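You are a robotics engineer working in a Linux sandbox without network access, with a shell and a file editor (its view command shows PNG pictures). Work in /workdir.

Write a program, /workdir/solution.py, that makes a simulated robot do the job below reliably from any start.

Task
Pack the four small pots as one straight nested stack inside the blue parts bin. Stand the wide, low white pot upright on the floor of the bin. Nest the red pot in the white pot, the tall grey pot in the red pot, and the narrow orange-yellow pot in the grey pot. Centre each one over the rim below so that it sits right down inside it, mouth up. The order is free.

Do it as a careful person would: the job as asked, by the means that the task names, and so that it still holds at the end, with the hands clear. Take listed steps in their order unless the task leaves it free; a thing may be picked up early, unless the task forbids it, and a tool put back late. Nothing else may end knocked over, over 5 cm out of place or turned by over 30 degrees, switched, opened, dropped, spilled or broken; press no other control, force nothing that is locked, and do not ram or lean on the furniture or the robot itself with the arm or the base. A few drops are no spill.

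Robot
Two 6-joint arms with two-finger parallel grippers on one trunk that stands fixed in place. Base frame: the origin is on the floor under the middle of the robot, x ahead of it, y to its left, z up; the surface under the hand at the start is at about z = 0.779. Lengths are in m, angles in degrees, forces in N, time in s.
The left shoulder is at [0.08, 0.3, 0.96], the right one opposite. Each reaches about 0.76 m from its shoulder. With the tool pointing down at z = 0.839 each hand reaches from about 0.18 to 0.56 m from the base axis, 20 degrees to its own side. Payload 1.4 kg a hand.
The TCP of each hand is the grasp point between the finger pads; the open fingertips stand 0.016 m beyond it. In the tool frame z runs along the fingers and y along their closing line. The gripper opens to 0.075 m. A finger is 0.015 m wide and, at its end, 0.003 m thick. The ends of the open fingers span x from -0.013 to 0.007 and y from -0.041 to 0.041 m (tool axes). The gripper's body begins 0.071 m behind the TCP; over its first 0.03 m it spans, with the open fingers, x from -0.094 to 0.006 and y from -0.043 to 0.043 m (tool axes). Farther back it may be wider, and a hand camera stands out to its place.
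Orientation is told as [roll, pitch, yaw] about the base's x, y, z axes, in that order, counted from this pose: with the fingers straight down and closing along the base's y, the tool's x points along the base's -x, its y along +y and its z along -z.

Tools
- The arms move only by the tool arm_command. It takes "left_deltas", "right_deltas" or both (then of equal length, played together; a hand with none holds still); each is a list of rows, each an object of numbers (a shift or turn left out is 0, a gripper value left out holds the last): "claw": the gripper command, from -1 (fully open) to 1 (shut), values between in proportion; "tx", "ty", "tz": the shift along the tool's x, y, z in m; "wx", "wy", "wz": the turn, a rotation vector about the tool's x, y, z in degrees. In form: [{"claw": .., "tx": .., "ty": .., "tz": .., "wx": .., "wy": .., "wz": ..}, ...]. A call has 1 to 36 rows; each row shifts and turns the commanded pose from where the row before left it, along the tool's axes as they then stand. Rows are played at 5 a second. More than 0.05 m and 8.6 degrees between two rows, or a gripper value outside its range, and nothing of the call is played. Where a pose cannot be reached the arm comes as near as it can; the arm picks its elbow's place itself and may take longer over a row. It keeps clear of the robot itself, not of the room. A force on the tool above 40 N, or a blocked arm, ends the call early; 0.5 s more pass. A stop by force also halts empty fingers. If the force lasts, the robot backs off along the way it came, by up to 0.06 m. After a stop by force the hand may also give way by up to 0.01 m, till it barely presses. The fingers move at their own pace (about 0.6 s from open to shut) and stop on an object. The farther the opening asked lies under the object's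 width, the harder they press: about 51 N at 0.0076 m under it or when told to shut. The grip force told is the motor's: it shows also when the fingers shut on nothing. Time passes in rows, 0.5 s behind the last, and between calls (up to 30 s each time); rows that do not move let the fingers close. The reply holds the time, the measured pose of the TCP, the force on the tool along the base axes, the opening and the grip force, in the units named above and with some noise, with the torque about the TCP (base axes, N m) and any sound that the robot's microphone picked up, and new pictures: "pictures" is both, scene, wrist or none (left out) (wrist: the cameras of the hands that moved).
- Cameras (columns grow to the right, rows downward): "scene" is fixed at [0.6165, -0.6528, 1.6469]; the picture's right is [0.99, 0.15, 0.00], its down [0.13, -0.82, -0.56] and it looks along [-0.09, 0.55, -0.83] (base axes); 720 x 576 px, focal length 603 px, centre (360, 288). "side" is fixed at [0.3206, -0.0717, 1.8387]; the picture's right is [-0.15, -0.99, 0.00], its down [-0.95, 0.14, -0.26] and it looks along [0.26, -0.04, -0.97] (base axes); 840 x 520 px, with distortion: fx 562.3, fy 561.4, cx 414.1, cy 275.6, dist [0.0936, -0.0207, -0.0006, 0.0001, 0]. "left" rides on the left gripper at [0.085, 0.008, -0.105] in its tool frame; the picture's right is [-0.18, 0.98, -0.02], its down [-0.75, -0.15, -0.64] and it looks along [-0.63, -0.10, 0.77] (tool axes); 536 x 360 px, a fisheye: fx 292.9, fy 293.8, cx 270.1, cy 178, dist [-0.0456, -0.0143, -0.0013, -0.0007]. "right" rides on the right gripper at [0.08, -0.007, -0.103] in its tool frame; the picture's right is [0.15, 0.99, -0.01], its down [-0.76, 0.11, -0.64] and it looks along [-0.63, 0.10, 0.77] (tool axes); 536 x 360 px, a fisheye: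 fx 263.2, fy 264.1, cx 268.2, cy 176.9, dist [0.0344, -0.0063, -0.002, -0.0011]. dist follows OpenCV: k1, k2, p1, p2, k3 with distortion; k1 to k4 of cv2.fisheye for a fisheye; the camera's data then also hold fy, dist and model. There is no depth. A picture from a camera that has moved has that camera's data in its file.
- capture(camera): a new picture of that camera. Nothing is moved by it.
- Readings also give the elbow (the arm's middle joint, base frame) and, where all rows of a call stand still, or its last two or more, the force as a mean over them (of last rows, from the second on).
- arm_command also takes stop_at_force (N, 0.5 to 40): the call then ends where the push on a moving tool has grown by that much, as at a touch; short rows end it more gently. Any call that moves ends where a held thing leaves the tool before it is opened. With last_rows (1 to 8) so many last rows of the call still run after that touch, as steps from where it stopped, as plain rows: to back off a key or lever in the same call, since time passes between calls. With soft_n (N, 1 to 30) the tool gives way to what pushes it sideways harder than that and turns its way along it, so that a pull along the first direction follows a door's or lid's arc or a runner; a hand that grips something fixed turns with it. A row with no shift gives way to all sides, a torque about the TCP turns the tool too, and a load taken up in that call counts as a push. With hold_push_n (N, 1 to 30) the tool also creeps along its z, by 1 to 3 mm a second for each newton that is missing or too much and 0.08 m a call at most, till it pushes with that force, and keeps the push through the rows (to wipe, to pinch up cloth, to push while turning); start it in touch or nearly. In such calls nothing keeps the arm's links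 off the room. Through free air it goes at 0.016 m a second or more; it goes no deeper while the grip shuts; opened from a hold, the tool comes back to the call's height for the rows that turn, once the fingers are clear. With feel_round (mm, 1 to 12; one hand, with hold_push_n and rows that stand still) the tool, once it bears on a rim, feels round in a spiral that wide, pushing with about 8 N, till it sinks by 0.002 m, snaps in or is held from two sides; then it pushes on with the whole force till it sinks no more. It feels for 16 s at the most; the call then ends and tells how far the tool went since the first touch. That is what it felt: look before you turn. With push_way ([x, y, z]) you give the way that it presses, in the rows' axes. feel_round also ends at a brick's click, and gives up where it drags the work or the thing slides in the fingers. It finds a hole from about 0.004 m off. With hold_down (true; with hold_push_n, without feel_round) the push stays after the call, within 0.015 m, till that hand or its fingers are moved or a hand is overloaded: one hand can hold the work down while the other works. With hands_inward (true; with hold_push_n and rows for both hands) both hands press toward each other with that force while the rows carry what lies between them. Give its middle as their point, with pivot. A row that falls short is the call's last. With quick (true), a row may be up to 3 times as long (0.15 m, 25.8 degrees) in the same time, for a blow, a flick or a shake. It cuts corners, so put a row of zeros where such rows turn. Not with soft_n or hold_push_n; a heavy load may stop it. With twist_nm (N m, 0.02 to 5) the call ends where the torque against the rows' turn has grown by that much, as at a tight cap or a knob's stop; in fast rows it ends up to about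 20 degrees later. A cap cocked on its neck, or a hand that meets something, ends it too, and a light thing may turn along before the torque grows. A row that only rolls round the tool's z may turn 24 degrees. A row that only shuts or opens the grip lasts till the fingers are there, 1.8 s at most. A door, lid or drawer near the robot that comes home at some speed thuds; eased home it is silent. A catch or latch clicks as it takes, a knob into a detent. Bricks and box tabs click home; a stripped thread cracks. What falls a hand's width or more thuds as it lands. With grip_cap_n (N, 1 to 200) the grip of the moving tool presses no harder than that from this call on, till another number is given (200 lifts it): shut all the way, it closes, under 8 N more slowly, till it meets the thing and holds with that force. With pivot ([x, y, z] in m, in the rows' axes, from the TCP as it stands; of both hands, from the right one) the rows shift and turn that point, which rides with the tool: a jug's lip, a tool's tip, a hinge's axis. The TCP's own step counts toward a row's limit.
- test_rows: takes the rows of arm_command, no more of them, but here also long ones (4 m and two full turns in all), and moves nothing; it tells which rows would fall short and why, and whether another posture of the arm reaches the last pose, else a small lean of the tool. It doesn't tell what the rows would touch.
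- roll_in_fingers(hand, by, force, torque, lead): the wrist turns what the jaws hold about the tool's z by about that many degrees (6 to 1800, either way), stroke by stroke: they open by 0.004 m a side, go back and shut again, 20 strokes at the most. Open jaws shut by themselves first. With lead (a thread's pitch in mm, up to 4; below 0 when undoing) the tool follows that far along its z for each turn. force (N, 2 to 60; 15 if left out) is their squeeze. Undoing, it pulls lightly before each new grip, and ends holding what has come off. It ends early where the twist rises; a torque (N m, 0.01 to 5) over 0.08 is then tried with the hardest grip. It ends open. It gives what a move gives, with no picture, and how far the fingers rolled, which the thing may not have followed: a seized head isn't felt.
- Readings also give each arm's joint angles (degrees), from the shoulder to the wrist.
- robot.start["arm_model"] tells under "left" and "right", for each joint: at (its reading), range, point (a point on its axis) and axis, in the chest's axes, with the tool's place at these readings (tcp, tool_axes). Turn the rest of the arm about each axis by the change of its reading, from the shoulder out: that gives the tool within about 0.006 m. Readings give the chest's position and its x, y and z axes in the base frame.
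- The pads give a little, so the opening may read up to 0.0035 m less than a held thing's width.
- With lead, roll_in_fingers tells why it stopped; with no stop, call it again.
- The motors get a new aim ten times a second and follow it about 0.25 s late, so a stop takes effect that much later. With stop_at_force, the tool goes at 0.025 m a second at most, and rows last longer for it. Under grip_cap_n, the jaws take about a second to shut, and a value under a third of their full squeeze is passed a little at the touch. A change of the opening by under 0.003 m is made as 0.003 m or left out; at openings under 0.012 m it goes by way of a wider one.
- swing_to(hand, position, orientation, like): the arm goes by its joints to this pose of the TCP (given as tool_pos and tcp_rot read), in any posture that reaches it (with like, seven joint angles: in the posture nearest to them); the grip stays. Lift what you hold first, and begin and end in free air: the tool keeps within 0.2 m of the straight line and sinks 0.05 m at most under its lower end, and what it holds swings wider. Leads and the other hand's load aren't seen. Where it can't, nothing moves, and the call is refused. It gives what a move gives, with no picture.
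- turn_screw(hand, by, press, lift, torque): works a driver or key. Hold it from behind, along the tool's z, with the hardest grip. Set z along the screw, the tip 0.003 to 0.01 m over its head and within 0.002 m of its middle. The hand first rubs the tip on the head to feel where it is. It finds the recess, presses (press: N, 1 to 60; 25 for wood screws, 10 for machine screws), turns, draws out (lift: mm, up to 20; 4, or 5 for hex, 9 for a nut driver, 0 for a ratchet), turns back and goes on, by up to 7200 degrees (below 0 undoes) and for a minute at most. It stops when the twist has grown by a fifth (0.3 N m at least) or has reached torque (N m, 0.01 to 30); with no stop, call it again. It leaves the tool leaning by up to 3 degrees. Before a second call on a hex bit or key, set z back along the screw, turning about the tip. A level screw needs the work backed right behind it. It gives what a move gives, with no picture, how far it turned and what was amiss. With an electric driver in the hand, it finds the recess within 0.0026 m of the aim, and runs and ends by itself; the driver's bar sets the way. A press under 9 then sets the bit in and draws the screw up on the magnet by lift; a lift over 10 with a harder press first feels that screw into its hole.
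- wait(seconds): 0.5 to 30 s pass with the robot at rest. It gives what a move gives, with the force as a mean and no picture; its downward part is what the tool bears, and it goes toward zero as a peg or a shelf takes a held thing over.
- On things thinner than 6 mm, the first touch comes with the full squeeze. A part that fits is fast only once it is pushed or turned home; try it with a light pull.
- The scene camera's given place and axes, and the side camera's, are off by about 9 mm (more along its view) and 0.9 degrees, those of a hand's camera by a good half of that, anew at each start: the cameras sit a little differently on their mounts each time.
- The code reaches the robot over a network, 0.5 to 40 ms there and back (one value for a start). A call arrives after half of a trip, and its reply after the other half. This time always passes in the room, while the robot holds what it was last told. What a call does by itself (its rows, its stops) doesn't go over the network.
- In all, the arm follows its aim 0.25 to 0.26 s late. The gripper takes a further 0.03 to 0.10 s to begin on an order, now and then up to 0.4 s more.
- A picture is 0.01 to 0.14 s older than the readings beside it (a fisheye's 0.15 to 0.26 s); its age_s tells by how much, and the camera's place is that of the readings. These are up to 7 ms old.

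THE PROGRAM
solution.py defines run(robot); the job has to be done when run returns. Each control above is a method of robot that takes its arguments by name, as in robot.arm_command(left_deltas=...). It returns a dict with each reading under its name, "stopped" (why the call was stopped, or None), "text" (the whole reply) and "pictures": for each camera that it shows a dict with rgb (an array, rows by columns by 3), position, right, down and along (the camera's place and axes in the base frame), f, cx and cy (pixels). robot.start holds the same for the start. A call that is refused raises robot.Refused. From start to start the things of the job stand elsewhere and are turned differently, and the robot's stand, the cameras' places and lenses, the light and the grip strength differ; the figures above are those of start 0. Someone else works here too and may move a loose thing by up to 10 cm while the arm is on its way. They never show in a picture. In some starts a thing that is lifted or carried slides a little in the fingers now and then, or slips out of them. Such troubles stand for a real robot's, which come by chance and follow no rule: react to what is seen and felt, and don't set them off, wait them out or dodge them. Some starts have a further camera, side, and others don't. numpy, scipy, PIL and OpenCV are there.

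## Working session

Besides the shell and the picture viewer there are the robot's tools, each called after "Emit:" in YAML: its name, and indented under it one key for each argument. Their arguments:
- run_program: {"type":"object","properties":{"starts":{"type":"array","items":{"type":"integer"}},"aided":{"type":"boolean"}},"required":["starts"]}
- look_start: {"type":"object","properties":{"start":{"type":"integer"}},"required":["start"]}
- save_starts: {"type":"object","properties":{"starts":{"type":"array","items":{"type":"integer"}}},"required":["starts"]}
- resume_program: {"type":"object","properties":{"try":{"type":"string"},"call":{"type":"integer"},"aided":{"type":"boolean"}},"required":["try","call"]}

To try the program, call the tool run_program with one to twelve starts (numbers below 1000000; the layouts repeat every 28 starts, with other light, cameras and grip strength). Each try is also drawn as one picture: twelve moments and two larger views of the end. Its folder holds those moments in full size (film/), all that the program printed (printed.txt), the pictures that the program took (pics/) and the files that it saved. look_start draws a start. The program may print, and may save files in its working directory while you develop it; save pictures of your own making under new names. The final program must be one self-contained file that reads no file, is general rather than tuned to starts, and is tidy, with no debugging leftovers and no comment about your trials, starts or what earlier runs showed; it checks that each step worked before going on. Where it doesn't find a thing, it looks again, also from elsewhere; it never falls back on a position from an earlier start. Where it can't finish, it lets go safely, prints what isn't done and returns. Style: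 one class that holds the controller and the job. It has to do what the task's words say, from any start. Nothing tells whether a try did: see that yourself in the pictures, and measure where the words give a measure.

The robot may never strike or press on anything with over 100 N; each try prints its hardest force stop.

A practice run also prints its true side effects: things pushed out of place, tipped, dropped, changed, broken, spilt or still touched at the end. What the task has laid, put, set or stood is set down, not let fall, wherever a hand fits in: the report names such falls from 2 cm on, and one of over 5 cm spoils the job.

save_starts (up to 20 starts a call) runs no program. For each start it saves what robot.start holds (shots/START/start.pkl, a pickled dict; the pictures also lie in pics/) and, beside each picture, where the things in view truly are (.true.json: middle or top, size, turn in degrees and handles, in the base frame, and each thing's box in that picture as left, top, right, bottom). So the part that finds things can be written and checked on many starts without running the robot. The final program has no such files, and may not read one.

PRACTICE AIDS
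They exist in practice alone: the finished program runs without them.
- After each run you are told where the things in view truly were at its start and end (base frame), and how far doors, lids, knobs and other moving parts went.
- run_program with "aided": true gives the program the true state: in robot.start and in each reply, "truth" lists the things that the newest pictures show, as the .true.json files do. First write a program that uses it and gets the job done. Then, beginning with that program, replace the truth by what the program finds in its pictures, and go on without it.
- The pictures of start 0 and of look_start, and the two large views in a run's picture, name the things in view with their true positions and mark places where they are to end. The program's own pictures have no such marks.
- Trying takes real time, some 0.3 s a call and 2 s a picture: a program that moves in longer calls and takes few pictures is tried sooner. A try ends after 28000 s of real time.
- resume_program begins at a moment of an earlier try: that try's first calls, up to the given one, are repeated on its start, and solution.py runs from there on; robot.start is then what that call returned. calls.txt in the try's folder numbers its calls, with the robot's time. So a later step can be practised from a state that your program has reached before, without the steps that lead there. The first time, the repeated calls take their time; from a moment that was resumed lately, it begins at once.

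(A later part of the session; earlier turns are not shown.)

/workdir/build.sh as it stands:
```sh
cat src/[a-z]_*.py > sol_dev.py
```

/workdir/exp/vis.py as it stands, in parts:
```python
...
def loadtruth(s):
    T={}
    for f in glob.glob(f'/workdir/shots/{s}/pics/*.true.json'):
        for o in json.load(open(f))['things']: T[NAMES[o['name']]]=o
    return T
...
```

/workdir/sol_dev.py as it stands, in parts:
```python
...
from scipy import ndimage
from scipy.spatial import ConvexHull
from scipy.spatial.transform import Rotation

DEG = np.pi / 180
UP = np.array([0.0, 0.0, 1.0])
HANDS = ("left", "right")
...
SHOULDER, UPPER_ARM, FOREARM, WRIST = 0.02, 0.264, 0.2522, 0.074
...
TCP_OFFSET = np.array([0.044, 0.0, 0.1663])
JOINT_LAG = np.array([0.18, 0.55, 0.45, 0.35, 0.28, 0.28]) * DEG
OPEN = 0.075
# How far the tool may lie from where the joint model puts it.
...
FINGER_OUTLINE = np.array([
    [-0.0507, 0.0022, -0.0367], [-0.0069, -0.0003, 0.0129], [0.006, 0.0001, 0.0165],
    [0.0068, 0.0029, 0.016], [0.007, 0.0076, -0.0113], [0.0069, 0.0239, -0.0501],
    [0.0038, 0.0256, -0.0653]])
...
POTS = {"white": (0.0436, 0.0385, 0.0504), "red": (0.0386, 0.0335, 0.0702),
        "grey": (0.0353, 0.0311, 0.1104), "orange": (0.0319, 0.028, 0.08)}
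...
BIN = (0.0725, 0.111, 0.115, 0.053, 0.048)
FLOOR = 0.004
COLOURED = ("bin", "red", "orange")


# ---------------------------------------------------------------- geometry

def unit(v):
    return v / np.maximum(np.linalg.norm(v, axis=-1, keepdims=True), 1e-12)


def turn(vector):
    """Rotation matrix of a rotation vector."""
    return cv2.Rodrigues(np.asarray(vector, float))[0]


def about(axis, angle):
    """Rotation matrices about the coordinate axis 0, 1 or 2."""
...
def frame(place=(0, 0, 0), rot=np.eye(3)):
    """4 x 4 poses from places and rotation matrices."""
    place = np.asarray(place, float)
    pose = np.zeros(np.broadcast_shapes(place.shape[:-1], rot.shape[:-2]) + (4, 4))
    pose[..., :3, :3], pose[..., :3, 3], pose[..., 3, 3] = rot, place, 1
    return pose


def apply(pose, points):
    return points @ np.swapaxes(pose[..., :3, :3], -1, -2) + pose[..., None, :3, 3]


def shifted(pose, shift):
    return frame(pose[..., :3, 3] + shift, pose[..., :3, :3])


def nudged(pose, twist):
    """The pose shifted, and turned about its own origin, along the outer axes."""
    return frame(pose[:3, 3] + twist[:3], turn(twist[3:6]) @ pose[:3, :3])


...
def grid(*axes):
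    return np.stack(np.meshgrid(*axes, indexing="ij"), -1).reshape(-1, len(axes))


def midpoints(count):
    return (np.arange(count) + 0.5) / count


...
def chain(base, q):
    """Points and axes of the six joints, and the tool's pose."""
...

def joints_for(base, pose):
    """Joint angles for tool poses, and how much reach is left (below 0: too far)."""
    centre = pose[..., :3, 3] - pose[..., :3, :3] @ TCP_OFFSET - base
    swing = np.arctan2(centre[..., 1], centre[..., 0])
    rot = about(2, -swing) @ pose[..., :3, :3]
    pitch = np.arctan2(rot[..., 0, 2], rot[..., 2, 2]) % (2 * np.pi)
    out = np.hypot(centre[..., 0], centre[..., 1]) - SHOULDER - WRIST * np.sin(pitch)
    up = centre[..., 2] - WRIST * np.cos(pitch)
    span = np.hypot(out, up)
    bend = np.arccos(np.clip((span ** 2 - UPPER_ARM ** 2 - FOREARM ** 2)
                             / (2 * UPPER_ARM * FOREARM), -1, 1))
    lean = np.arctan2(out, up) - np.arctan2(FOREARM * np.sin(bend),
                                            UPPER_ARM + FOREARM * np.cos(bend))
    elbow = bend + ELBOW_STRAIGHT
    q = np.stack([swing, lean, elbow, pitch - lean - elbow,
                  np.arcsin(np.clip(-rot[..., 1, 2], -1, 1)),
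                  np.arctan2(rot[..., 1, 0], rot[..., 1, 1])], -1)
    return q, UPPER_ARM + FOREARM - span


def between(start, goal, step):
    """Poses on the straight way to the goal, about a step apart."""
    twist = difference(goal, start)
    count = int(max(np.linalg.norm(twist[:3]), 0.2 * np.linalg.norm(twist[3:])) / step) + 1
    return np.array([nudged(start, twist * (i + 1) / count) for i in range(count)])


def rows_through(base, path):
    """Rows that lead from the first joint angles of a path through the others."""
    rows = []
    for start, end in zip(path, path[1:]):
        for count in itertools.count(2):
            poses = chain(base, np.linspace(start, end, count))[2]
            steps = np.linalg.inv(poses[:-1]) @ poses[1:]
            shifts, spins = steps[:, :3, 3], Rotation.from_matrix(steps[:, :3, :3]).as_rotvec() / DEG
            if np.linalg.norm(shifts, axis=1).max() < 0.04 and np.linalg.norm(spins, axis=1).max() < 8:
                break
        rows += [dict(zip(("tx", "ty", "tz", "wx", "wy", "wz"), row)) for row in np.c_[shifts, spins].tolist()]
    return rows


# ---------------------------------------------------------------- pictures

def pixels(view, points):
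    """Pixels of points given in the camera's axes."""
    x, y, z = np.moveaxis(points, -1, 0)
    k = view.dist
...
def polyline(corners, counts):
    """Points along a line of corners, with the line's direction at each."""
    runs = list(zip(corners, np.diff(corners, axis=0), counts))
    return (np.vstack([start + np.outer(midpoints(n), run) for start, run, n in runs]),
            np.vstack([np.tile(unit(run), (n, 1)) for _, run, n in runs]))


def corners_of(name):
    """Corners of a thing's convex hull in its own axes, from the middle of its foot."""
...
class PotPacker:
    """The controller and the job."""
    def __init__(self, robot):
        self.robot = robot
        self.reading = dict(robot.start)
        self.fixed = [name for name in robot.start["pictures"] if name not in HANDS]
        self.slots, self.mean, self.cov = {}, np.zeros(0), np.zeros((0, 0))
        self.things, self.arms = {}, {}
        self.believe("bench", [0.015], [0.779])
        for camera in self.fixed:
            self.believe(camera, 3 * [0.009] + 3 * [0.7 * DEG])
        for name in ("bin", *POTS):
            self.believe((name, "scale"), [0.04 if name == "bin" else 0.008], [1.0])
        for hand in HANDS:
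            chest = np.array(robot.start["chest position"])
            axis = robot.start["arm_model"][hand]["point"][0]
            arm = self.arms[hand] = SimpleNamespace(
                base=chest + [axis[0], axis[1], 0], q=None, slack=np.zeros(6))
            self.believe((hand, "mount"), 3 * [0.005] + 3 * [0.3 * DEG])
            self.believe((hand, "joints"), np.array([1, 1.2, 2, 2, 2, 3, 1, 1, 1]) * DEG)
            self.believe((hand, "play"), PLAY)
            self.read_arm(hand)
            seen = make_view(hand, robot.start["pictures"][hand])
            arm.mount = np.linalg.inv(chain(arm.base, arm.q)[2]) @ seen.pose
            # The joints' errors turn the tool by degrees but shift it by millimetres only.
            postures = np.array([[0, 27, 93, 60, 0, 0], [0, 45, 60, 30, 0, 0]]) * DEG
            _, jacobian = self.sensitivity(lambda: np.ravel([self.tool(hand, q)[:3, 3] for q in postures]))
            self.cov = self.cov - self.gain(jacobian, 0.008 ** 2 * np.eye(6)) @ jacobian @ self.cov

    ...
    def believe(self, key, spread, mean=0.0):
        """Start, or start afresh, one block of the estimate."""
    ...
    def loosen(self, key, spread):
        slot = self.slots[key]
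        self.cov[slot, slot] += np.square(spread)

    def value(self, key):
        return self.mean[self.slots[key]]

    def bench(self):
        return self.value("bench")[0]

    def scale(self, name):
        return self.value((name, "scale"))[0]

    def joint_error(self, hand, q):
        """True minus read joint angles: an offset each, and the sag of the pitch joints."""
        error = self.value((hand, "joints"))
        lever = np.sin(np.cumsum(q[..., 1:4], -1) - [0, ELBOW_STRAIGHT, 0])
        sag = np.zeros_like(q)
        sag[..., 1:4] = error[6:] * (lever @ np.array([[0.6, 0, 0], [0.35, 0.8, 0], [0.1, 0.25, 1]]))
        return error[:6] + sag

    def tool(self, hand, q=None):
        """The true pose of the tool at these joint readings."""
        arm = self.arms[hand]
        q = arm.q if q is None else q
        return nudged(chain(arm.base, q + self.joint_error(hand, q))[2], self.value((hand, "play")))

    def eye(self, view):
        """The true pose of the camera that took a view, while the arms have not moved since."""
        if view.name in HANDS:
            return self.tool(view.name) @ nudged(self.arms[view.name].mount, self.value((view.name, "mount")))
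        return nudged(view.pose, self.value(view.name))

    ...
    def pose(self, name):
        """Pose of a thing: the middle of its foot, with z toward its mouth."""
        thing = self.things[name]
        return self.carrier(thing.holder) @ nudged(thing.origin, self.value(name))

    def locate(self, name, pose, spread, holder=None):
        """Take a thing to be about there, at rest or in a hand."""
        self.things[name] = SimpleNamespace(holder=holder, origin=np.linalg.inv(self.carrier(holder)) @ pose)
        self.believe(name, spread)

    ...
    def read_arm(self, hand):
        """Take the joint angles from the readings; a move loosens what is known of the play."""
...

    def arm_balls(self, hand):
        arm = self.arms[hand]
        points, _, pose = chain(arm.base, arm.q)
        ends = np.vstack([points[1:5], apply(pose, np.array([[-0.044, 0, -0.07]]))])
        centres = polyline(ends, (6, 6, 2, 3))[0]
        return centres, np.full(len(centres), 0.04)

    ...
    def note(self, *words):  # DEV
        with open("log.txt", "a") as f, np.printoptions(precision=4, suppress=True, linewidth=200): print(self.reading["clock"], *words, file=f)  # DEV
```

View /workdir/v/m.png

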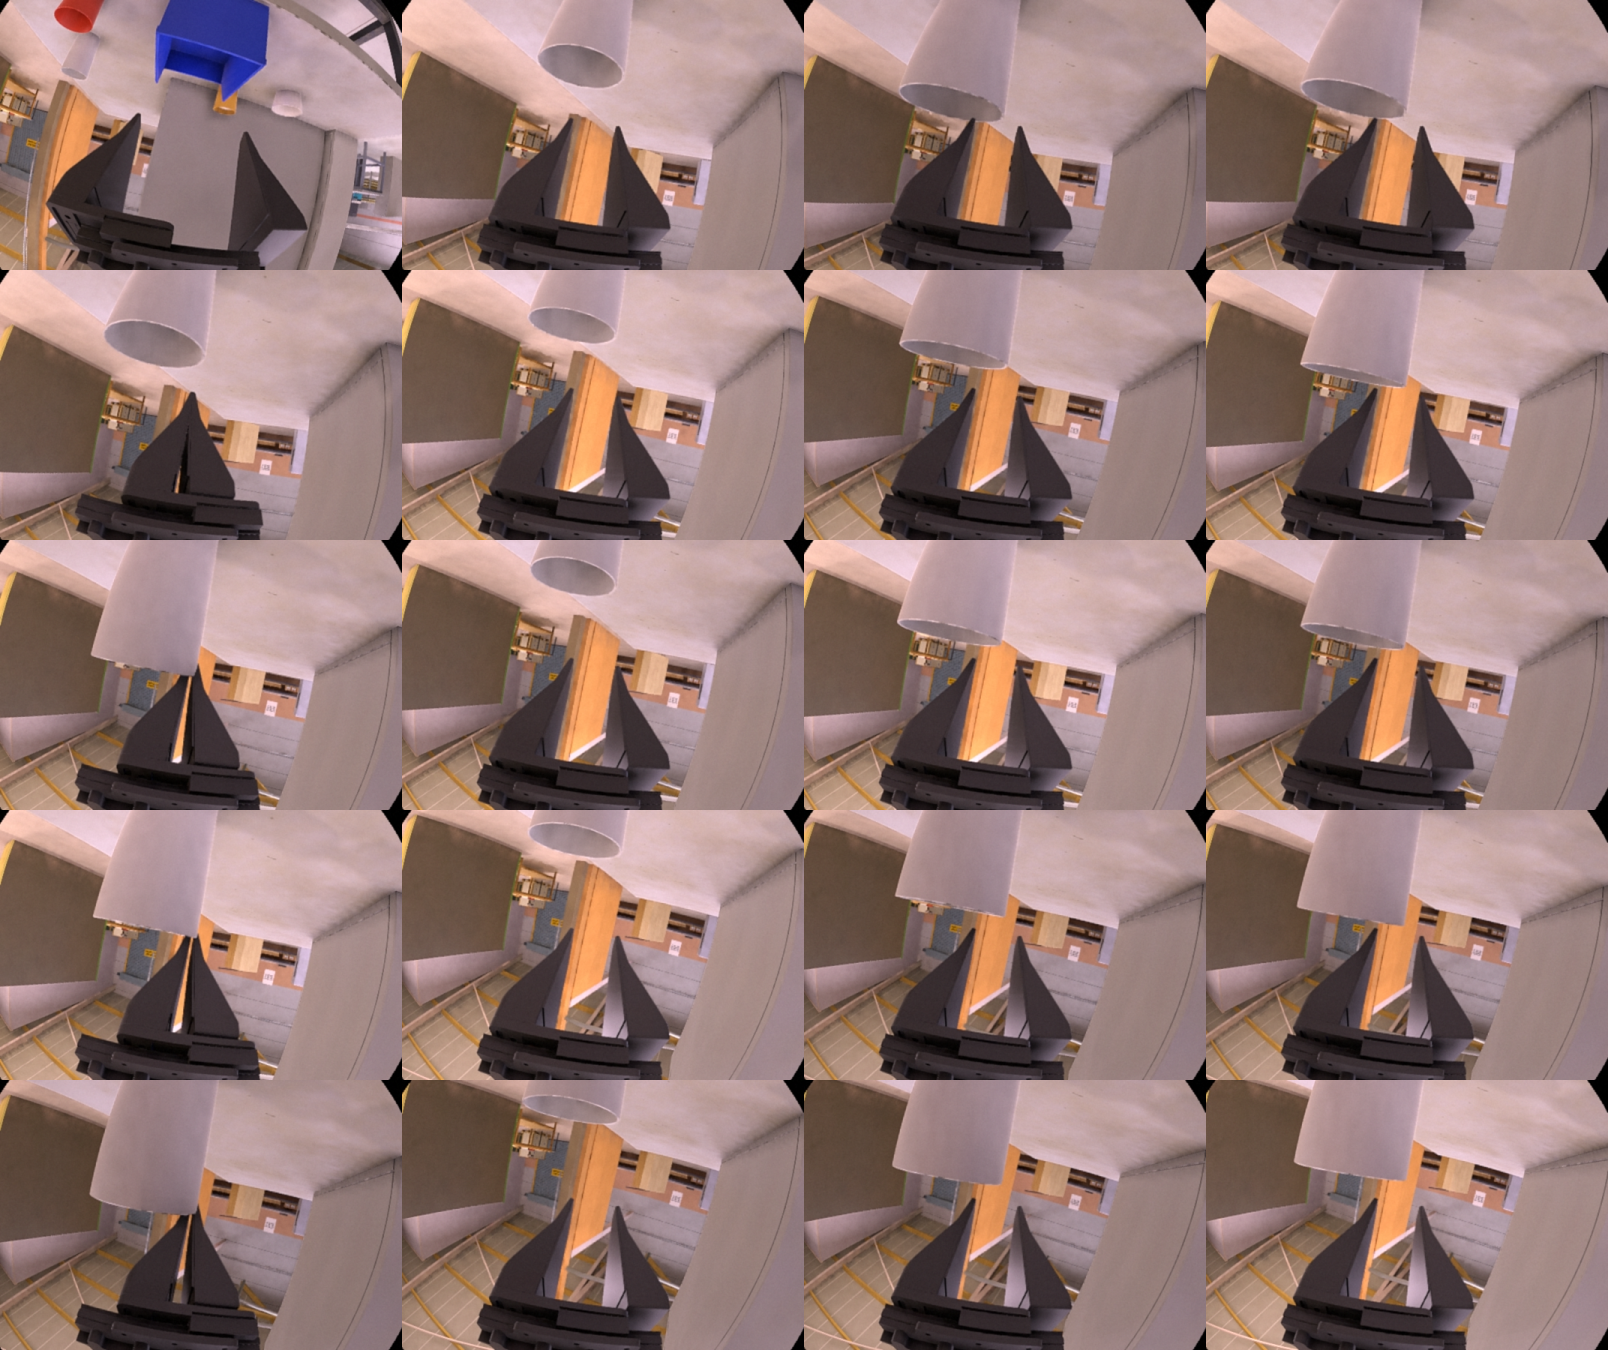

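```bash
cd /workdir && python3 - <<'E'
s=open('src/a_head.py').read()
s=s.replace("from scipy.spatial import ConvexHull\n","from scipy.spatial import ConvexHull, cKDTree\n")
s=s.replace('''JOINT_LAG = np.array([0.18, 0.55, 0.45, 0.35, 0.28, 0.28]) * DEG
''','''JOINT_LAG = np.array([0.2, 0.7, 0.5, 0.45, 0.3, 0.3]) * DEG
JOINT_RANGE = np.array([[-140, -85, 2, -88, -88, -118], [140, 115, 173, 88, 88, 118]]) * DEG
FOLDED = np.array([0, -40, 130, 50, 0, 0]) * DEG
DOWN = np.diag([-1.0, 1.0, -1.0])
''')
s=s.replace('''FLOOR = 0.004
''','''# What each pot stands in, and how thick the floor of that is.
BELOW = {"white": ("bin", 0.004), "red": ("white", 0.007), "grey": ("red", 0.007), "orange": ("grey", 0.007)}
TWIST = 14 * DEG
''')
s=s.replace('''    return frame(pose[:3, 3] + twist[:3], turn(twist[3:6]) @ pose[:3, :3])''','''    return frame(pose[..., :3, 3] + twist[:3], turn(twist[3:6]) @ pose[..., :3, :3])''')
s=s.replace('''def joints_for(base, pose):
    """Joint angles for tool poses, and how much reach is left (below 0: too far)."""''','''def joints_for(base, pose, least_bend):
    """Joint angles that come nearest to tool poses, and the reach left (below 0: too far)."""''')
s=s.replace("/ (2 * UPPER_ARM * FOREARM), -1, 1))","/ (2 * UPPER_ARM * FOREARM), -1, np.cos(least_bend)))")
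s+='''

def surface_of(name):
    """Points all over the walls of a thing, in its own axes."""
    corners = corners_of(name)
    if name == "bin":
        tops = polyline(corners[[1, 2, 3, 8, 7, 6, 1]], (30, 14, 24, 14, 30, 24))[0]
        feet = tops * [1, 1, 0]
    else:
        feet, tops = np.split(corners, 2)
    return np.linspace(feet, tops, 18).reshape(-1, 3)


def hand_balls(width, camera):
    """Centres and radii of balls that cover the hand and its camera, in tool axes."""
    back = polyline(np.array([[0.005, 0, 0.017, 0.002], [0.003, 0, -0.011, 0.004],
                              [-0.004, 0, -0.05, 0.012], [-0.006, 0, -0.066, 0.012]]), (4, 4, 1))[0]
    edge = np.linspace([-0.006, 0, 0.011, 0.002], [-0.075, 0, -0.064, 0.008], 9)
    finger = np.vstack([back, edge])
    finger[:, 1] = width / 2 + finger[:, 3]
    palm = grid([-0.005, -0.03, -0.058, -0.083], [-0.032, 0, 0.032], [-0.082], [0.014])
    wrist = [[-0.044, 0, z, 0.033] for z in (-0.115, -0.14, -0.166, -0.24)] + [[-0.09, 0, -0.166, 0.035]]
    boom = np.linspace([0, 0, -0.115, 0.007], [*camera, 0.007], 6)
    return np.vstack([finger, finger * [1, -1, 1, 1], palm, wrist, boom, [[*camera, 0.014]]])


def grasp_pose(name, side, tilt, depth, ahead=0.0):
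    """The tool's pose in a pot's axes, tilted toward +x with its tips this deep under the rim.

    Side 1 or -1 pinches the wall on that side; side 0 centres the hand on the pot.
    """
    rim, foot, height = POTS[name]
    rot = about(0, -side * (rim - foot) / height) @ about(1, -tilt) @ DOWN
    middle = 0.45 * depth * np.tan(tilt) - 0.01 * np.cos(tilt) ** 3
    tip = [(middle if side else min(middle + 0.003, 0.008)) + ahead, side * (rim - 0.002), height - depth]
    return frame(tip - rot @ FINGER_OUTLINE[2], rot)


def grasps_of(name):
    """Ways to hold a pot: the pose, the openings to take and to leave it, and a cost."""
    grasps = []
    for tilt in np.array([0, 12, 22, 30, 37, 43, 48, 53, 57, 61, 65, 69, 73, 76]) * DEG:
        steep = (tilt / (55 * DEG)) ** 4
        if name == "orange":
            grasps += [SimpleNamespace(pose=grasp_pose(name, 0, tilt, 0.014 + short / 2, -short), tilt=tilt,
                                       side=0, wide=OPEN, free=OPEN, cost=steep + (short / 0.005) ** 2)
                       for short in ((0, 0.005, 0.01, 0.015, 0.02) if tilt > 63 * DEG else (0,))]
        elif tilt < 70 * DEG:
            depth = min(0.016 if name == "white" else 0.019, 0.034 / np.tan(tilt + 1e-6))
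            grasps += [SimpleNamespace(pose=grasp_pose(name, side, tilt, depth), tilt=tilt,
                                       side=side, wide=0.026, free=0.016, cost=steep) for side in (1, -1)]
    return grasps
'''
open('src/a_head.py','w').write(s)

s=open('src/c_core.py').read()
s=s.replace('''            arm = self.arms[hand] = SimpleNamespace(
                base=chest + [axis[0], axis[1], 0], q=None, slack=np.zeros(6))''','''            arm = self.arms[hand] = SimpleNamespace(base=chest + [axis[0], axis[1], 0], q=None, lag=JOINT_LAG)''')
s=s.replace('''            self.read_arm(hand)
''','''            self.read_arm(hand)
            arm.aim = arm.q
''')
s=s.replace("        self.things, self.arms = {}, {}\n","        self.things, self.arms, self.footprints = {}, {}, []\n")
s+='''
    def unsettle(self, name, shift, tilt=0.0):
        """Allow for a thing having slid: on its support, or about the fingers that hold it."""
        thing, slot = self.things[name], self.slots[name]
        if thing.holder:
            spins = tilt * thing.origin[:3, :2].T
            modes = np.vstack([shift * np.eye(6)[:3], np.c_[np.cross(spins, thing.origin[:3, 3]), spins]])
            self.cov[np.ix_(slot, slot)] += modes.T @ modes
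        else:
            self.loosen(name, [shift, shift, 0, 0, 0, 5 * shift * (name == "bin")])

    def mouth(self, name):
        return self.pose(name)[:3] @ [0, 0, POTS[name][2] * self.scale(name), 1]
'''
open('src/c_core.py','w').write(s)

s=open('src/e_move.py').read()
s=s[:s.index("    def arm_balls")]+'''    def balls(self, hand, width=None):
        """Balls that cover a hand and what it holds, in tool axes."""
        camera = self.arms[hand].mount[:3, 3] + self.value((hand, "mount"))[:3]
        balls = [hand_balls(self.reading[hand + "_width"] if width is None else width, camera)]
        for name, thing in self.things.items():
            if thing.holder == hand and width is None:
                balls.append(np.c_[apply(nudged(thing.origin, self.value(name)), corners_of(name)), np.zeros(40)])
        return np.vstack(balls)

    def arm_balls(self, hand):
        """Centres and radii of balls that cover an arm where it stands."""
        arm, balls = self.arms[hand], self.balls(hand, self.reading[hand + "_width"])
        links = polyline(chain(arm.base, arm.q)[0][1:4], (6, 6))[0]
        return np.vstack([links, apply(self.tool(hand), balls[:, :3])]), np.r_[12 * [0.038], balls[:, 3] + 0.004]

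    def joints(self, hand, pose, least_bend=10 * DEG):
        """Joint readings that truly put the tool at these poses, and the reach that is left."""
        q, spare = joints_for(self.arms[hand].base, nudged(pose, -self.value((hand, "play"))), least_bend)
        return q - self.joint_error(hand, q - self.joint_error(hand, q)), spare

    def command(self, hand, rows):
        """Play rows on one arm and take in the readings; a stop is a setback."""
        for first in range(0, len(rows), 36):
            reply = self.robot.arm_command(**{hand + "_deltas": rows[first:first + 36]})
            self.reading.update(reply)
            self.read_arm(hand)
            if reply["stopped"]:
                self.arms[hand].aim = self.arms[hand].q
                raise RuntimeError(reply["stopped"])

    def follow(self, hand, path, width=None, pressing=False):
        """Go through these joint readings, aiming ahead of each joint by its lag."""
        arm = self.arms[hand]
        path = np.vstack([arm.q, np.clip(path, *(JOINT_RANGE + [[DEG], [-DEG]]))])
        lead, aims = arm.aim - arm.q, [arm.aim]
        for q, step in zip(path[1:], np.diff(path, axis=0)):
            moving = np.clip(step / (0.2 * DEG), -1, 1)
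            lead = lead + moving * arm.lag - np.abs(moving) * lead
            aims.append(q + lead)
        rows = rows_through(arm.base, np.array(aims))
        if width is not None:
            rows[0]["claw"] = 1 - 2 * width / OPEN
        self.command(hand, rows + [{"tx": 0.0}])
        arm.aim = aims[-1]
        if not pressing:
            miss = path[-1] - arm.q
            arm.aim = arm.aim - miss + 0.6 * np.clip(miss, -1.5 * DEG, 1.5 * DEG)
            arm.lag = np.clip(arm.lag + 0.1 * moving * np.clip(miss, -DEG, DEG), 0.3 * JOINT_LAG, 2 * JOINT_LAG)

    def glide(self, hand, goal, step=0.012, pressing=False):
        """Go straight to a pose."""
        self.follow(hand, self.joints(hand, between(self.tool(hand), goal, step))[0], pressing=pressing)

    def settle(self, hand, goal, tolerance, point=(0, 0, 0)):
        """Go to a pose till this point of the tool is within the tolerance; returns what is left."""
        for _ in range(5):
            miss = (goal - self.tool(hand))[:3] @ [*point, 1]
            self.note("settle", miss * 1000)  # DEV
            if np.linalg.norm(miss / tolerance) < 1:
                return miss
            self.glide(hand, goal)
        return (goal - self.tool(hand))[:3] @ [*point, 1]

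    def travel(self, hand, goal, width=None):
        """Go to a pose along a straight track, as high as the things under it demand."""
        start = self.tool(hand)
        track = np.concatenate([start[None], between(start, goal, 0.025)])
        poses = shifted(track[:, None], np.outer(np.arange(0, 0.2, 0.01), UP))
        q = np.clip(self.joints(hand, poses, 20 * DEG)[0], *JOINT_RANGE)
        balls = self.balls(hand) if width is None else np.vstack([self.balls(hand), self.balls(hand, width)])
        tight = self.clearance(self.tool(hand, q), balls, self.obstacles(hand)) < 0.02
        levels = (tight[:, :-1] * np.arange(1, tight.shape[1])).max(1)
        levels = ndimage.maximum_filter1d(levels, 3)
        levels = np.minimum(np.maximum.accumulate(levels), np.maximum.accumulate(levels[::-1])[::-1])
        path = np.vstack([q[0, 2:levels[0]:2], q[np.arange(len(q)), levels], q[-1, :levels[-1]:2][::-1]])
        self.follow(hand, path[int(levels[0] == 0):], width)

    def fold(self, hand, toward, posture=FOLDED):
        """Draw an arm back, with its camera facing a place."""
        arm = self.arms[hand]
        way = toward - arm.base
        if np.abs(arm.q - FOLDED)[1:].max() > 35 * DEG:
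            self.travel(hand, self.tool(hand, np.r_[arm.q[0], FOLDED[1:]]))
        goal = np.r_[np.arctan2(way[1], way[0]), posture[1:]]
        if np.abs(arm.q - goal).max() > 5 * DEG:
            self.follow(hand, [goal], OPEN)

    def grip(self, hand, width):
        self.command(hand, [{"claw": 1 - 2 * width / OPEN}, {"tx": 0.0}])
        return self.reading[hand + "_width"]
'''
open('src/e_move.py','w').write(s)

s=open('src/a_head.py').read()
a=s.index("def rows_through"); b=s.index("# ---------------------------------------------------------------- pictures")
s=s[:a]+'''def rows_through(base, path):
    """Rows that lead from the first joint angles of a path through the others, easing out."""
    def steps(part):
        poses = chain(base, np.array(part))[2]
        moves = np.linalg.inv(poses[:-1]) @ poses[1:]
        return np.c_[moves[:, :3, 3], Rotation.from_matrix(moves[:, :3, :3]).as_rotvec() / DEG]

    fine = [path[0]]
    for start, end in zip(path, path[1:]):
        for count in itertools.count(2):
            part = np.linspace(start, end, count)
            if (np.linalg.norm(steps(part).reshape(-1, 2, 3), axis=2) < (0.04, 8)).all():
                break
        fine += list(part[1:])
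    fine[-1:] = [fine[-2] + share * (fine[-1] - fine[-2]) for share in (0.55, 0.85, 1)]
    return [dict(zip(("tx", "ty", "tz", "wx", "wy", "wz"), row)) for row in steps(fine).tolist()]


'''+s[b:]
open('src/a_head.py','w').write(s)
E
cat > src/f_plan.py <<'E'

    # ------------------------------------------------------------ planning

    def obstacles(self, hand, without=()):
        """A search tree over the other arm and the things at rest."""
        centres, radii = self.arm_balls(HANDS[hand == "left"])
        clouds = [(centres[:, None] + radii[:, None, None] * unit(grid(*3 * [(-1, 0, 1)]))).reshape(-1, 3)]
        clouds += [apply(self.pose(name), self.scale(name) * surface_of(name))
                   for name, thing in self.things.items() if not thing.holder and name not in without]
        return cKDTree(np.vstack(clouds))

    def clearance(self, poses, balls, obstacles):
        centres = apply(poses, balls[:, :3])
        gaps = np.minimum(obstacles.query(centres, distance_upper_bound=0.065)[0], centres[..., 2] - self.bench() + 0.008)
        return (gaps - balls[:, 3]).min(-1)

    def beyond(self, points, with_robot):
        """How far points lie outside the ground that the things (and the robot) show to be free."""
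        ground = list(self.footprints)
        if with_robot:
            ground += [arm.base + 0.2 * about(2, 2 * np.pi * midpoints(12))[..., 0] for arm in self.arms.values()]
        sides = ConvexHull(np.vstack(ground)[:, :2]).equations
        return (points[..., :2] @ sides[:, :2].T + sides[:, 2]).max(-1)

    def stances(self, hand, name, pots, taking, lift, without=(), sway=0):
        """For each pose of a pot and each grasp: the cost of the best heading, and that heading.

        The hand has to come down by the lift, and to sway by so many headings either way.
        """
        grasps, obstacles = grasps_of(name), self.obstacles(hand, (name, *without))
        headings = np.arange(0, 360, 6) * DEG
        costs = np.zeros((len(pots), len(grasps), len(headings)))
        for cost, grasp in zip(np.swapaxes(costs, 0, 1), grasps):
            poses = pots[:, None] @ frame(rot=about(2, headings)) @ grasp.pose
            for height in (0, lift):
                q, spare = self.joints(hand, shifted(poses, height * UP))
                margin = np.minimum(q - JOINT_RANGE[0], JOINT_RANGE[1] - q).min(-1)
                np.maximum(cost, 0.02 / np.maximum(spare + 0.002, 0.002) + steeply((0.003 - spare) / 0.001)
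                           + steeply((10 * DEG - margin) / (2 * DEG)) + 0.3 * (q[..., 4:] ** 2).sum(-1), out=cost)
            near = cost < HOPELESS
            if near.any():
                balls = self.balls(hand, grasp.wide if taking else grasp.free)
                outside = (self.beyond(apply(poses[near], balls[:, :3]), True) + balls[:, 3]).max(-1)
                cost[near] += (steeply((0.011 - self.clearance(poses[near], balls, obstacles)) / 0.004)
                               + steeply((outside - 0.022) / 0.01))
        costs = ndimage.uniform_filter1d(costs, 2 * sway + 1, mode="wrap")
        return costs.min(-1), headings[costs.argmin(-1)]

    def final_stances(self, hand, name, spots):
        """The stances for setting a pot into its place in a stack at each of these spots."""
        below, order = BELOW[name][0], list(POTS)
        rest = self.bench() + sum(BELOW[pot][1] for pot in order[:order.index(name) + 1])
        entry = rest + (0.03 if below == "bin" else POTS[below][2])
        level = max(rest, entry + 0.007 - POTS[name][2])
        pots = frame(np.c_[spots[:, :2], np.full(len(spots), level)])
        return self.stances(hand, name, pots, False, entry - level, order[:order.index(name)],
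                            2 * (name in ("grey", "orange")))

    def pick_stances(self, hand, name):
        costs, headings = self.stances(hand, name, self.pose(name)[None], True, 0.02)
        return costs[0] + [grasp.cost for grasp in grasps_of(name)], headings[0]

    def choose_spot(self):
        """The place on the bin's floor to which all four pots are brought most easily."""
        room = self.scale("bin") * np.array(BIN[:2]) - POTS["white"][0] - 0.013
        local = grid(np.linspace(-1, 1, 3), np.linspace(-1, 1, 7), [0])
        spots = apply(self.pose("bin"), local * [*room, 0])
        total = 0.7 * (local ** 4).sum(1)
        for name in POTS:
            picks = np.array([self.pick_stances(hand, name)[0] for hand in HANDS])
            finals = np.array([self.final_stances(hand, name, spots)[0] for hand in HANDS])
            total += np.minimum((picks[:, None] + finals).min((0, 2)), picks.min() + 2 * REGRASP + finals.min((0, 2)))
        self.note("spot", local[total.argmin()], total.min())  # DEV
        return spots[total.argmin()]

    def free_spots(self, name):
        """Places on the bench where a pot can be set down on its way, with a cost for each."""
        ground = np.vstack(self.footprints)
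        spots = grid(*(np.arange(ground[:, k].min(), ground[:, k].max(), 0.025) for k in (0, 1)), [self.bench()])
        gaps = self.obstacles("left", [name]).query(spots + 0.04 * UP)[0] - POTS[name][0]
        costs = steeply((0.03 - gaps) / 0.008) + steeply((self.beyond(spots, False) + 0.035) / 0.01)
        return spots[costs < 6], costs[costs < 6]

    def plan(self, name, spot):
        """The next transfer of a pot toward the stack: straight there, or to a place for a new grasp."""
        picks, takes = np.swapaxes([self.pick_stances(hand, name) for hand in HANDS], 0, 1)
        finals, leaves = np.swapaxes([self.final_stances(hand, name, spot[None]) for hand in HANDS], 0, 1)
        totals, spots = picks[:, None] + finals, spot[None]
        if totals.min() > picks.min() + finals.min() + REGRASP:
            stops, costs = self.free_spots(name)
            visits, turns = np.swapaxes([self.stances(hand, name, frame(stops), True, 0.02) for hand in HANDS], 0, 1)
            onward = (visits + [grasp.cost for grasp in grasps_of(name)]
                      + np.minimum(finals, finals.min() + 3 * REGRASP)).min((0, 2))
            totals = np.hstack([totals, picks[:, None] + visits + (REGRASP + costs + onward)[:, None]])
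            leaves, spots = np.hstack([leaves, turns]), np.vstack([spots, stops])
        h, s, g = np.unravel_index(totals.argmin(), totals.shape)
        self.note("plan", name, HANDS[h], "final" if s == 0 else spots[s], "tilt", round(grasps_of(name)[g].tilt / DEG), "side", grasps_of(name)[g].side, "gcost %.1f pick %.1f total %.1f direct %.1f" % (grasps_of(name)[g].cost, picks[h, g], totals.min(), totals[:, 0].min()))  # DEV
        if totals.min() > HOPELESS:
            raise RuntimeError(f"no hand can bring the {name} pot to the stack")
        return SimpleNamespace(name=name, hand=HANDS[h], grasp=grasps_of(name)[g], take=takes[h, g],
                               leave=leaves[h, s, g], spot=spots[s], final=s == 0)
E
python3 - <<'E'
s=open('/workdir/src/a_head.py').read()
s=s.replace('''COLOURED = ("bin", "red", "orange")
''','''COLOURED = ("bin", "red", "orange")

# The planner's costs: of setting a pot down for a new grasp, and of what is not worth trying.
REGRASP, HOPELESS = 4.0, 300.0
''')
s=s.replace('''def midpoints(count):''','''def steeply(excess):
    return np.exp(np.minimum(excess, 8))


def midpoints(count):''')
open('/workdir/src/a_head.py','w').write(s)
E
cat > exp/t2.py <<'E'
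import sys,os,pickle,time; sys.path[:0]=['exp','.']
from vis import loadtruth
from sol_dev import *
np.set_printoptions(precision=2,suppress=True,linewidth=220)
def make(s):
    st=pickle.load(open(f'shots/{s}/start.pkl','rb')); T=loadtruth(s)
    p=PotPacker(SimpleNamespace(start=st)); p.note=lambda *w: print('   ',*w)
    z=T['red']['foot_top_z'][0]; p.believe('bench',[.001],[z])
    p.believe(('bin','scale'),[.001],[T['tote']['size'][1]/.212])
    p.locate('bin',frame([*T['tote']['top'][:2],z],about(2,T['tote']['yaw']*DEG)),np.zeros(6))
    for n in POTS: p.locate(n,frame([*T[n]['centre'][:2],z]),np.zeros(6))
    p.footprints=[apply(p.pose(n),corners_of(n)) for n in p.things]
    for h in HANDS:
        w=p.pose('bin')[:3,3]-p.arms[h].base; p.arms[h].q=np.r_[np.arctan2(w[1],w[0]),FOLDED[1:]]
    return p
if __name__=='__main__':
  for s in sys.argv[1:]:
    t0=time.time(); p=make(s); print('start',s); spot=p.choose_spot(); z=p.bench()
    for n in POTS:
        z+=BELOW[n][1]
        for k in range(4):
            try: m=p.plan(n,spot)
            except RuntimeError as e: print('   FAIL',e); break
            if m.final: break
            p.locate(n,frame(m.spot),np.zeros(6))
        p.locate(n,frame([*spot[:2],z]),np.zeros(6))
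    print('    %.0fs'%(time.time()-t0),flush=True)
E
sh build.sh; export OMP_NUM_THREADS=1; (python3 exp/t2.py $(seq 0 13) > o1 2>&1 & python3 exp/t2.py $(seq 14 27) > o2 2>&1; wait); cat o1 o2
```

```text
start 0
    spot [ 0.   -0.33  0.  ] 10.933139809904382
    plan white right final tilt 37 side 1 gcost 0.2 pick 0.4 total 0.9 direct 0.9
    plan red right final tilt 48 side 1 gcost 0.6 pick 1.0 total 1.2 direct 1.2
    plan grey right final tilt 57 side -1 gcost 1.2 pick 2.3 total 2.4 direct 2.4
    plan orange right final tilt 76 side 0 gcost 3.6 pick 6.3 total 6.4 direct 6.4
    7s
start 1
    spot [ 0. -1.  0.] 12.817574950261227
    plan white right final tilt 48 side -1 gcost 0.6 pick 0.9 total 1.5 direct 1.5
    plan red right final tilt 43 side 1 gcost 0.4 pick 0.7 total 1.2 direct 1.2
    plan grey right final tilt 65 side 1 gcost 2.0 pick 2.7 total 2.9 direct 2.9
    plan orange left final tilt 76 side 0 gcost 3.6 pick 5.2 total 6.5 direct 6.5
    8s
start 2
    spot [ 0.   -0.33  0.  ] 5.06599634746368
    plan white left final tilt 22 side 1 gcost 0.0 pick 0.4 total 0.7 direct 0.7
    plan red left final tilt 30 side 1 gcost 0.1 pick 0.5 total 0.7 direct 0.7
    plan grey left final tilt 57 side -1 gcost 1.2 pick 1.9 total 2.1 direct 2.1
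    plan orange left final tilt 48 side 0 gcost 0.6 pick 1.3 total 1.5 direct 1.5
    8s
start 3
    spot [ 0.   -0.33  0.  ] 6.8062740838276845
    plan white left final tilt 37 side -1 gcost 0.2 pick 0.4 total 1.0 direct 1.0
    plan red left final tilt 43 side 1 gcost 0.4 pick 0.7 total 1.0 direct 1.0
    plan grey left final tilt 65 side 1 gcost 2.0 pick 3.3 total 3.5 direct 3.5
    plan orange left final tilt 48 side 0 gcost 0.6 pick 1.3 total 1.4 direct 1.4
    10s
start 4
    spot [0. 0. 0.] 17.060572533332067
    plan white left final tilt 37 side -1 gcost 0.2 pick 0.5 total 2.8 direct 2.8
    plan red right final tilt 43 side -1 gcost 0.4 pick 1.1 total 2.3 direct 2.3
    plan grey right final tilt 69 side 1 gcost 2.5 pick 3.3 total 4.1 direct 4.1
    plan orange left final tilt 76 side 0 gcost 4.6 pick 7.7 total 7.9 direct 7.9
    8s
start 5
    spot [ 0.   -0.67  0.  ] 10.30631990337925
    plan white left final tilt 37 side 1 gcost 0.2 pick 0.8 total 2.1 direct 2.1
    plan red left final tilt 43 side 1 gcost 0.4 pick 1.2 total 1.7 direct 1.7
    plan grey right final tilt 65 side 1 gcost 2.0 pick 2.3 total 3.2 direct 3.2
    plan orange left final tilt 57 side 0 gcost 1.2 pick 2.4 total 2.7 direct 2.7
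    5s
start 6
    spot [0. 0. 0.] 5.79603434922072
    plan white left final tilt 22 side -1 gcost 0.0 pick 0.1 total 0.7 direct 0.7
    plan red left final tilt 48 side 1 gcost 0.6 pick 1.7 total 2.2 direct 2.2
    plan grey left final tilt 53 side -1 gcost 0.9 pick 1.5 total 1.7 direct 1.7
    plan orange left final tilt 43 side 0 gcost 0.4 pick 1.1 total 1.2 direct 1.2
    8s
start 7
    spot [ 0.   -0.33  0.  ] 3.582610937488709
    plan white left final tilt 43 side 1 gcost 0.4 pick 1.0 total 1.5 direct 1.5
    plan red left final tilt 37 side 1 gcost 0.2 pick 0.4 total 0.8 direct 0.8
    plan grey left final tilt 37 side 1 gcost 0.2 pick 0.7 total 0.8 direct 0.8
    plan orange left final tilt 37 side 0 gcost 0.2 pick 0.4 total 0.5 direct 0.5
    8s
start 8
    spot [ 0.   -0.33  0.  ] 6.529974674984024
    plan white right final tilt 30 side -1 gcost 0.1 pick 0.2 total 0.5 direct 0.5
    plan red right final tilt 43 side 1 gcost 0.4 pick 1.2 total 2.2 direct 2.2
    plan grey left final tilt 61 side -1 gcost 1.5 pick 2.3 total 2.5 direct 2.5
    plan orange left final tilt 48 side 0 gcost 0.6 pick 0.9 total 1.4 direct 1.4
    12s
start 9
    spot [ 0. -1.  0.] 7.150602841872244
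    plan white right final tilt 48 side -1 gcost 0.6 pick 1.0 total 1.5 direct 1.5
    plan red right final tilt 37 side 1 gcost 0.2 pick 0.4 total 1.1 direct 1.1
    plan grey right final tilt 43 side 1 gcost 0.4 pick 1.0 total 1.3 direct 1.3
    plan orange right final tilt 61 side 0 gcost 1.5 pick 2.3 total 2.5 direct 2.5
    7s
start 10
    spot [ 0.   -0.33  0.  ] 14.267038133786606
    plan white left final tilt 22 side -1 gcost 0.0 pick 0.2 total 1.1 direct 1.1
    plan red left final tilt 37 side -1 gcost 0.2 pick 0.7 total 1.4 direct 1.4
    plan grey right [0.5  0.07 0.78] tilt 61 side 1 gcost 1.5 pick 2.2 total 7.0 direct 2991.4
    plan grey left final tilt 37 side -1 gcost 0.2 pick 0.4 total 0.6 direct 0.6
    plan orange left final tilt 48 side 0 gcost 0.6 pick 1.3 total 1.5 direct 1.5
    12s
start 11
    spot [ 0.   -0.33  0.  ] 6.342382532909386
    plan white left final tilt 37 side -1 gcost 0.2 pick 0.4 total 0.9 direct 0.9
    plan red right final tilt 43 side 1 gcost 0.4 pick 0.9 total 1.2 direct 1.2
    plan grey right final tilt 57 side 1 gcost 1.2 pick 1.8 total 2.0 direct 2.0
    plan orange left final tilt 57 side 0 gcost 1.2 pick 2.0 total 2.3 direct 2.3
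    8s
start 12
    spot [0.   0.33 0.  ] 5.882775163090868
    plan white right final tilt 37 side 1 gcost 0.2 pick 0.8 total 1.5 direct 1.5
    plan red right final tilt 30 side 1 gcost 0.1 pick 0.3 total 0.5 direct 0.5
    plan grey right final tilt 37 side 1 gcost 0.2 pick 0.6 total 0.8 direct 0.8
    plan orange right final tilt 65 side 0 gcost 2.0 pick 2.9 total 3.0 direct 3.0
    6s
start 13
    spot [ 0. -1.  0.] 12.619521116602098
    plan white right final tilt 57 side 1 gcost 1.2 pick 1.7 total 2.5 direct 2.5
    plan red right final tilt 43 side 1 gcost 0.4 pick 0.5 total 1.0 direct 1.0
    plan grey right final tilt 57 side 1 gcost 1.2 pick 2.1 total 2.6 direct 2.6
    plan orange left final tilt 73 side 0 gcost 3.1 pick 4.3 total 5.8 direct 5.8
    7s
start 14
    spot [ 0.   -0.67  0.  ] 2996.9410569956617
    plan white right final tilt 37 side 1 gcost 0.2 pick 2991.2 total 2991.7 direct 2991.7
   FAIL no hand can bring the white pot to the stack
    plan red right final tilt 37 side 1 gcost 0.2 pick 0.3 total 0.7 direct 0.7
    plan grey right final tilt 43 side 1 gcost 0.4 pick 0.5 total 0.9 direct 0.9
    plan orange right final tilt 57 side 0 gcost 1.2 pick 3.3 total 3.5 direct 3.5
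    8s
start 15
    spot [-1.    0.33  0.  ] 32.896324735316654
    plan white left final tilt 53 side 1 gcost 0.9 pick 0.9 total 10.1 direct 10.1
    plan red left final tilt 61 side 1 gcost 1.5 pick 2.1 total 6.1 direct 6.1
    plan grey right [0.54 0.18 0.79] tilt 69 side 1 gcost 2.5 pick 3.2 total 11.0 direct 2994.1
    plan grey left final tilt 65 side 1 gcost 2.0 pick 2.0 total 3.3 direct 3.3
    plan orange left final tilt 69 side 0 gcost 2.5 pick 2.9 total 3.8 direct 3.8
    4s
start 16
    spot [0. 0. 0.] 43.26849604271246
    plan white left [0.61 0.02 0.78] tilt 48 side -1 gcost 0.6 pick 1.1 total 12.1 direct 35.7
    plan white right final tilt 37 side 1 gcost 0.2 pick 1.4 total 3.6 direct 3.6
    plan red right final tilt 37 side 1 gcost 0.2 pick 0.3 total 0.8 direct 0.8
    plan grey right final tilt 48 side 1 gcost 0.6 pick 1.0 total 1.4 direct 1.4
    plan orange left final tilt 76 side 0 gcost 7.6 pick 14.6 total 15.8 direct 15.8
    7s
start 17
    spot [ 0.   -0.33  0.  ] 2.7723989931690967
    plan white right final tilt 37 side 1 gcost 0.2 pick 0.6 total 0.9 direct 0.9
    plan red right final tilt 30 side 1 gcost 0.1 pick 0.3 total 0.4 direct 0.4
    plan grey right final tilt 30 side 1 gcost 0.1 pick 0.4 total 0.5 direct 0.5
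    plan orange right final tilt 43 side 0 gcost 0.4 pick 0.8 total 0.9 direct 0.9
    11s
start 18
    spot [ 0. -1.  0.] 5.879931803082398
    plan white right final tilt 53 side 1 gcost 0.9 pick 1.2 total 1.8 direct 1.8
    plan red right final tilt 22 side 1 gcost 0.0 pick 0.2 total 0.8 direct 0.8
    plan grey right final tilt 43 side 1 gcost 0.4 pick 0.8 total 1.0 direct 1.0
    plan orange right final tilt 53 side 0 gcost 0.9 pick 1.4 total 1.6 direct 1.6
    8s
start 19
    spot [0. 0. 0.] 12.66524797112909
    plan white left final tilt 30 side 1 gcost 0.1 pick 1.2 total 2.5 direct 2.5
    plan red right final tilt 37 side 1 gcost 0.2 pick 0.5 total 1.2 direct 1.2
    plan grey right final tilt 61 side 1 gcost 1.5 pick 2.7 total 2.9 direct 2.9
    plan orange right final tilt 73 side 0 gcost 3.1 pick 4.7 total 4.9 direct 4.9
    8s
start 20
    spot [1. 1. 0.] 83.34904679005642
    plan white left final tilt 57 side 1 gcost 1.2 pick 1.4 total 35.3 direct 35.3
    plan red right [ 0.59 -0.02  0.79] tilt 43 side 1 gcost 0.4 pick 0.6 total 28.8 direct 2991.4
    plan red left final tilt 61 side -1 gcost 1.5 pick 1.7 total 23.6 direct 23.6
    plan grey right [ 0.62 -0.07  0.79] tilt 53 side 1 gcost 0.9 pick 1.3 total 10.4 direct 2992.2
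    plan grey left final tilt 69 side 1 gcost 2.5 pick 2.8 total 4.8 direct 4.8
    plan orange left final tilt 73 side 0 gcost 3.1 pick 3.7 total 5.0 direct 5.0
    5s
start 21
    spot [ 1.   -0.67  0.  ] 13.804949415325233
    plan white left final tilt 43 side -1 gcost 0.4 pick 1.0 total 2.4 direct 2.4
    plan red right final tilt 57 side 1 gcost 1.2 pick 1.9 total 2.8 direct 2.8
    plan grey right final tilt 69 side 1 gcost 2.5 pick 3.2 total 3.5 direct 3.5
    plan orange left final tilt 73 side 0 gcost 3.1 pick 4.1 total 4.3 direct 4.3
    9s
start 22
    spot [0. 0. 0.] 4.00146669177094
    plan white left final tilt 22 side -1 gcost 0.0 pick 0.4 total 0.8 direct 0.8
    plan red left final tilt 30 side 1 gcost 0.1 pick 0.3 total 0.5 direct 0.5
    plan grey left final tilt 48 side 1 gcost 0.6 pick 1.3 total 1.5 direct 1.5
    plan orange left final tilt 48 side 0 gcost 0.6 pick 1.1 total 1.3 direct 1.3
    7s
start 23
    spot [ 0.   -0.33  0.  ] 3.1637284732817754
    plan white right final tilt 30 side -1 gcost 0.1 pick 0.4 total 0.7 direct 0.7
    plan red right final tilt 22 side 1 gcost 0.0 pick 0.2 total 0.3 direct 0.3
    plan grey right final tilt 37 side 1 gcost 0.2 pick 0.5 total 0.7 direct 0.7
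    plan orange right final tilt 48 side 0 gcost 0.6 pick 1.4 total 1.5 direct 1.5
    9s
start 24
    spot [ 0.   -0.67  0.  ] 17.32619254010746
    plan white left final tilt 37 side -1 gcost 0.2 pick 0.4 total 0.8 direct 0.8
    plan red right final tilt 37 side 1 gcost 0.2 pick 0.3 total 0.8 direct 0.8
    plan grey right final tilt 69 side -1 gcost 2.5 pick 4.1 total 4.4 direct 4.4
    plan orange left final tilt 76 side 0 gcost 7.6 pick 11.0 total 11.2 direct 11.2
    8s
start 25
    spot [0.   0.33 0.  ] 3.896445574912518
    plan white left final tilt 12 side -1 gcost 0.0 pick 0.3 total 1.0 direct 1.0
    plan red left final tilt 30 side 1 gcost 0.1 pick 0.2 total 0.6 direct 0.6
    plan grey left final tilt 48 side 1 gcost 0.6 pick 1.3 total 1.4 direct 1.4
    plan orange left final tilt 43 side 0 gcost 0.4 pick 0.8 total 0.9 direct 0.9
    7s
start 26
    spot [ 0. -1.  0.] 18.202424354787762
    plan white right final tilt 57 side -1 gcost 1.2 pick 2.1 total 2.7 direct 2.7
    plan red right final tilt 43 side 1 gcost 0.4 pick 0.7 total 1.3 direct 1.3
    plan grey right final tilt 65 side 1 gcost 2.0 pick 2.9 total 3.2 direct 3.2
    plan orange right final tilt 76 side 0 gcost 4.6 pick 10.1 total 10.3 direct 10.3
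    9s
start 27
    spot [ 0.   -0.67  0.  ] 11.49978992996541
    plan white left final tilt 43 side -1 gcost 0.4 pick 0.6 total 1.2 direct 1.2
    plan red right final tilt 43 side 1 gcost 0.4 pick 0.7 total 1.2 direct 1.2
    plan grey right final tilt 69 side 1 gcost 2.5 pick 3.5 total 3.7 direct 3.7
    plan orange left final tilt 73 side 0 gcost 3.1 pick 5.0 total 5.2 direct 5.2
    7s
```

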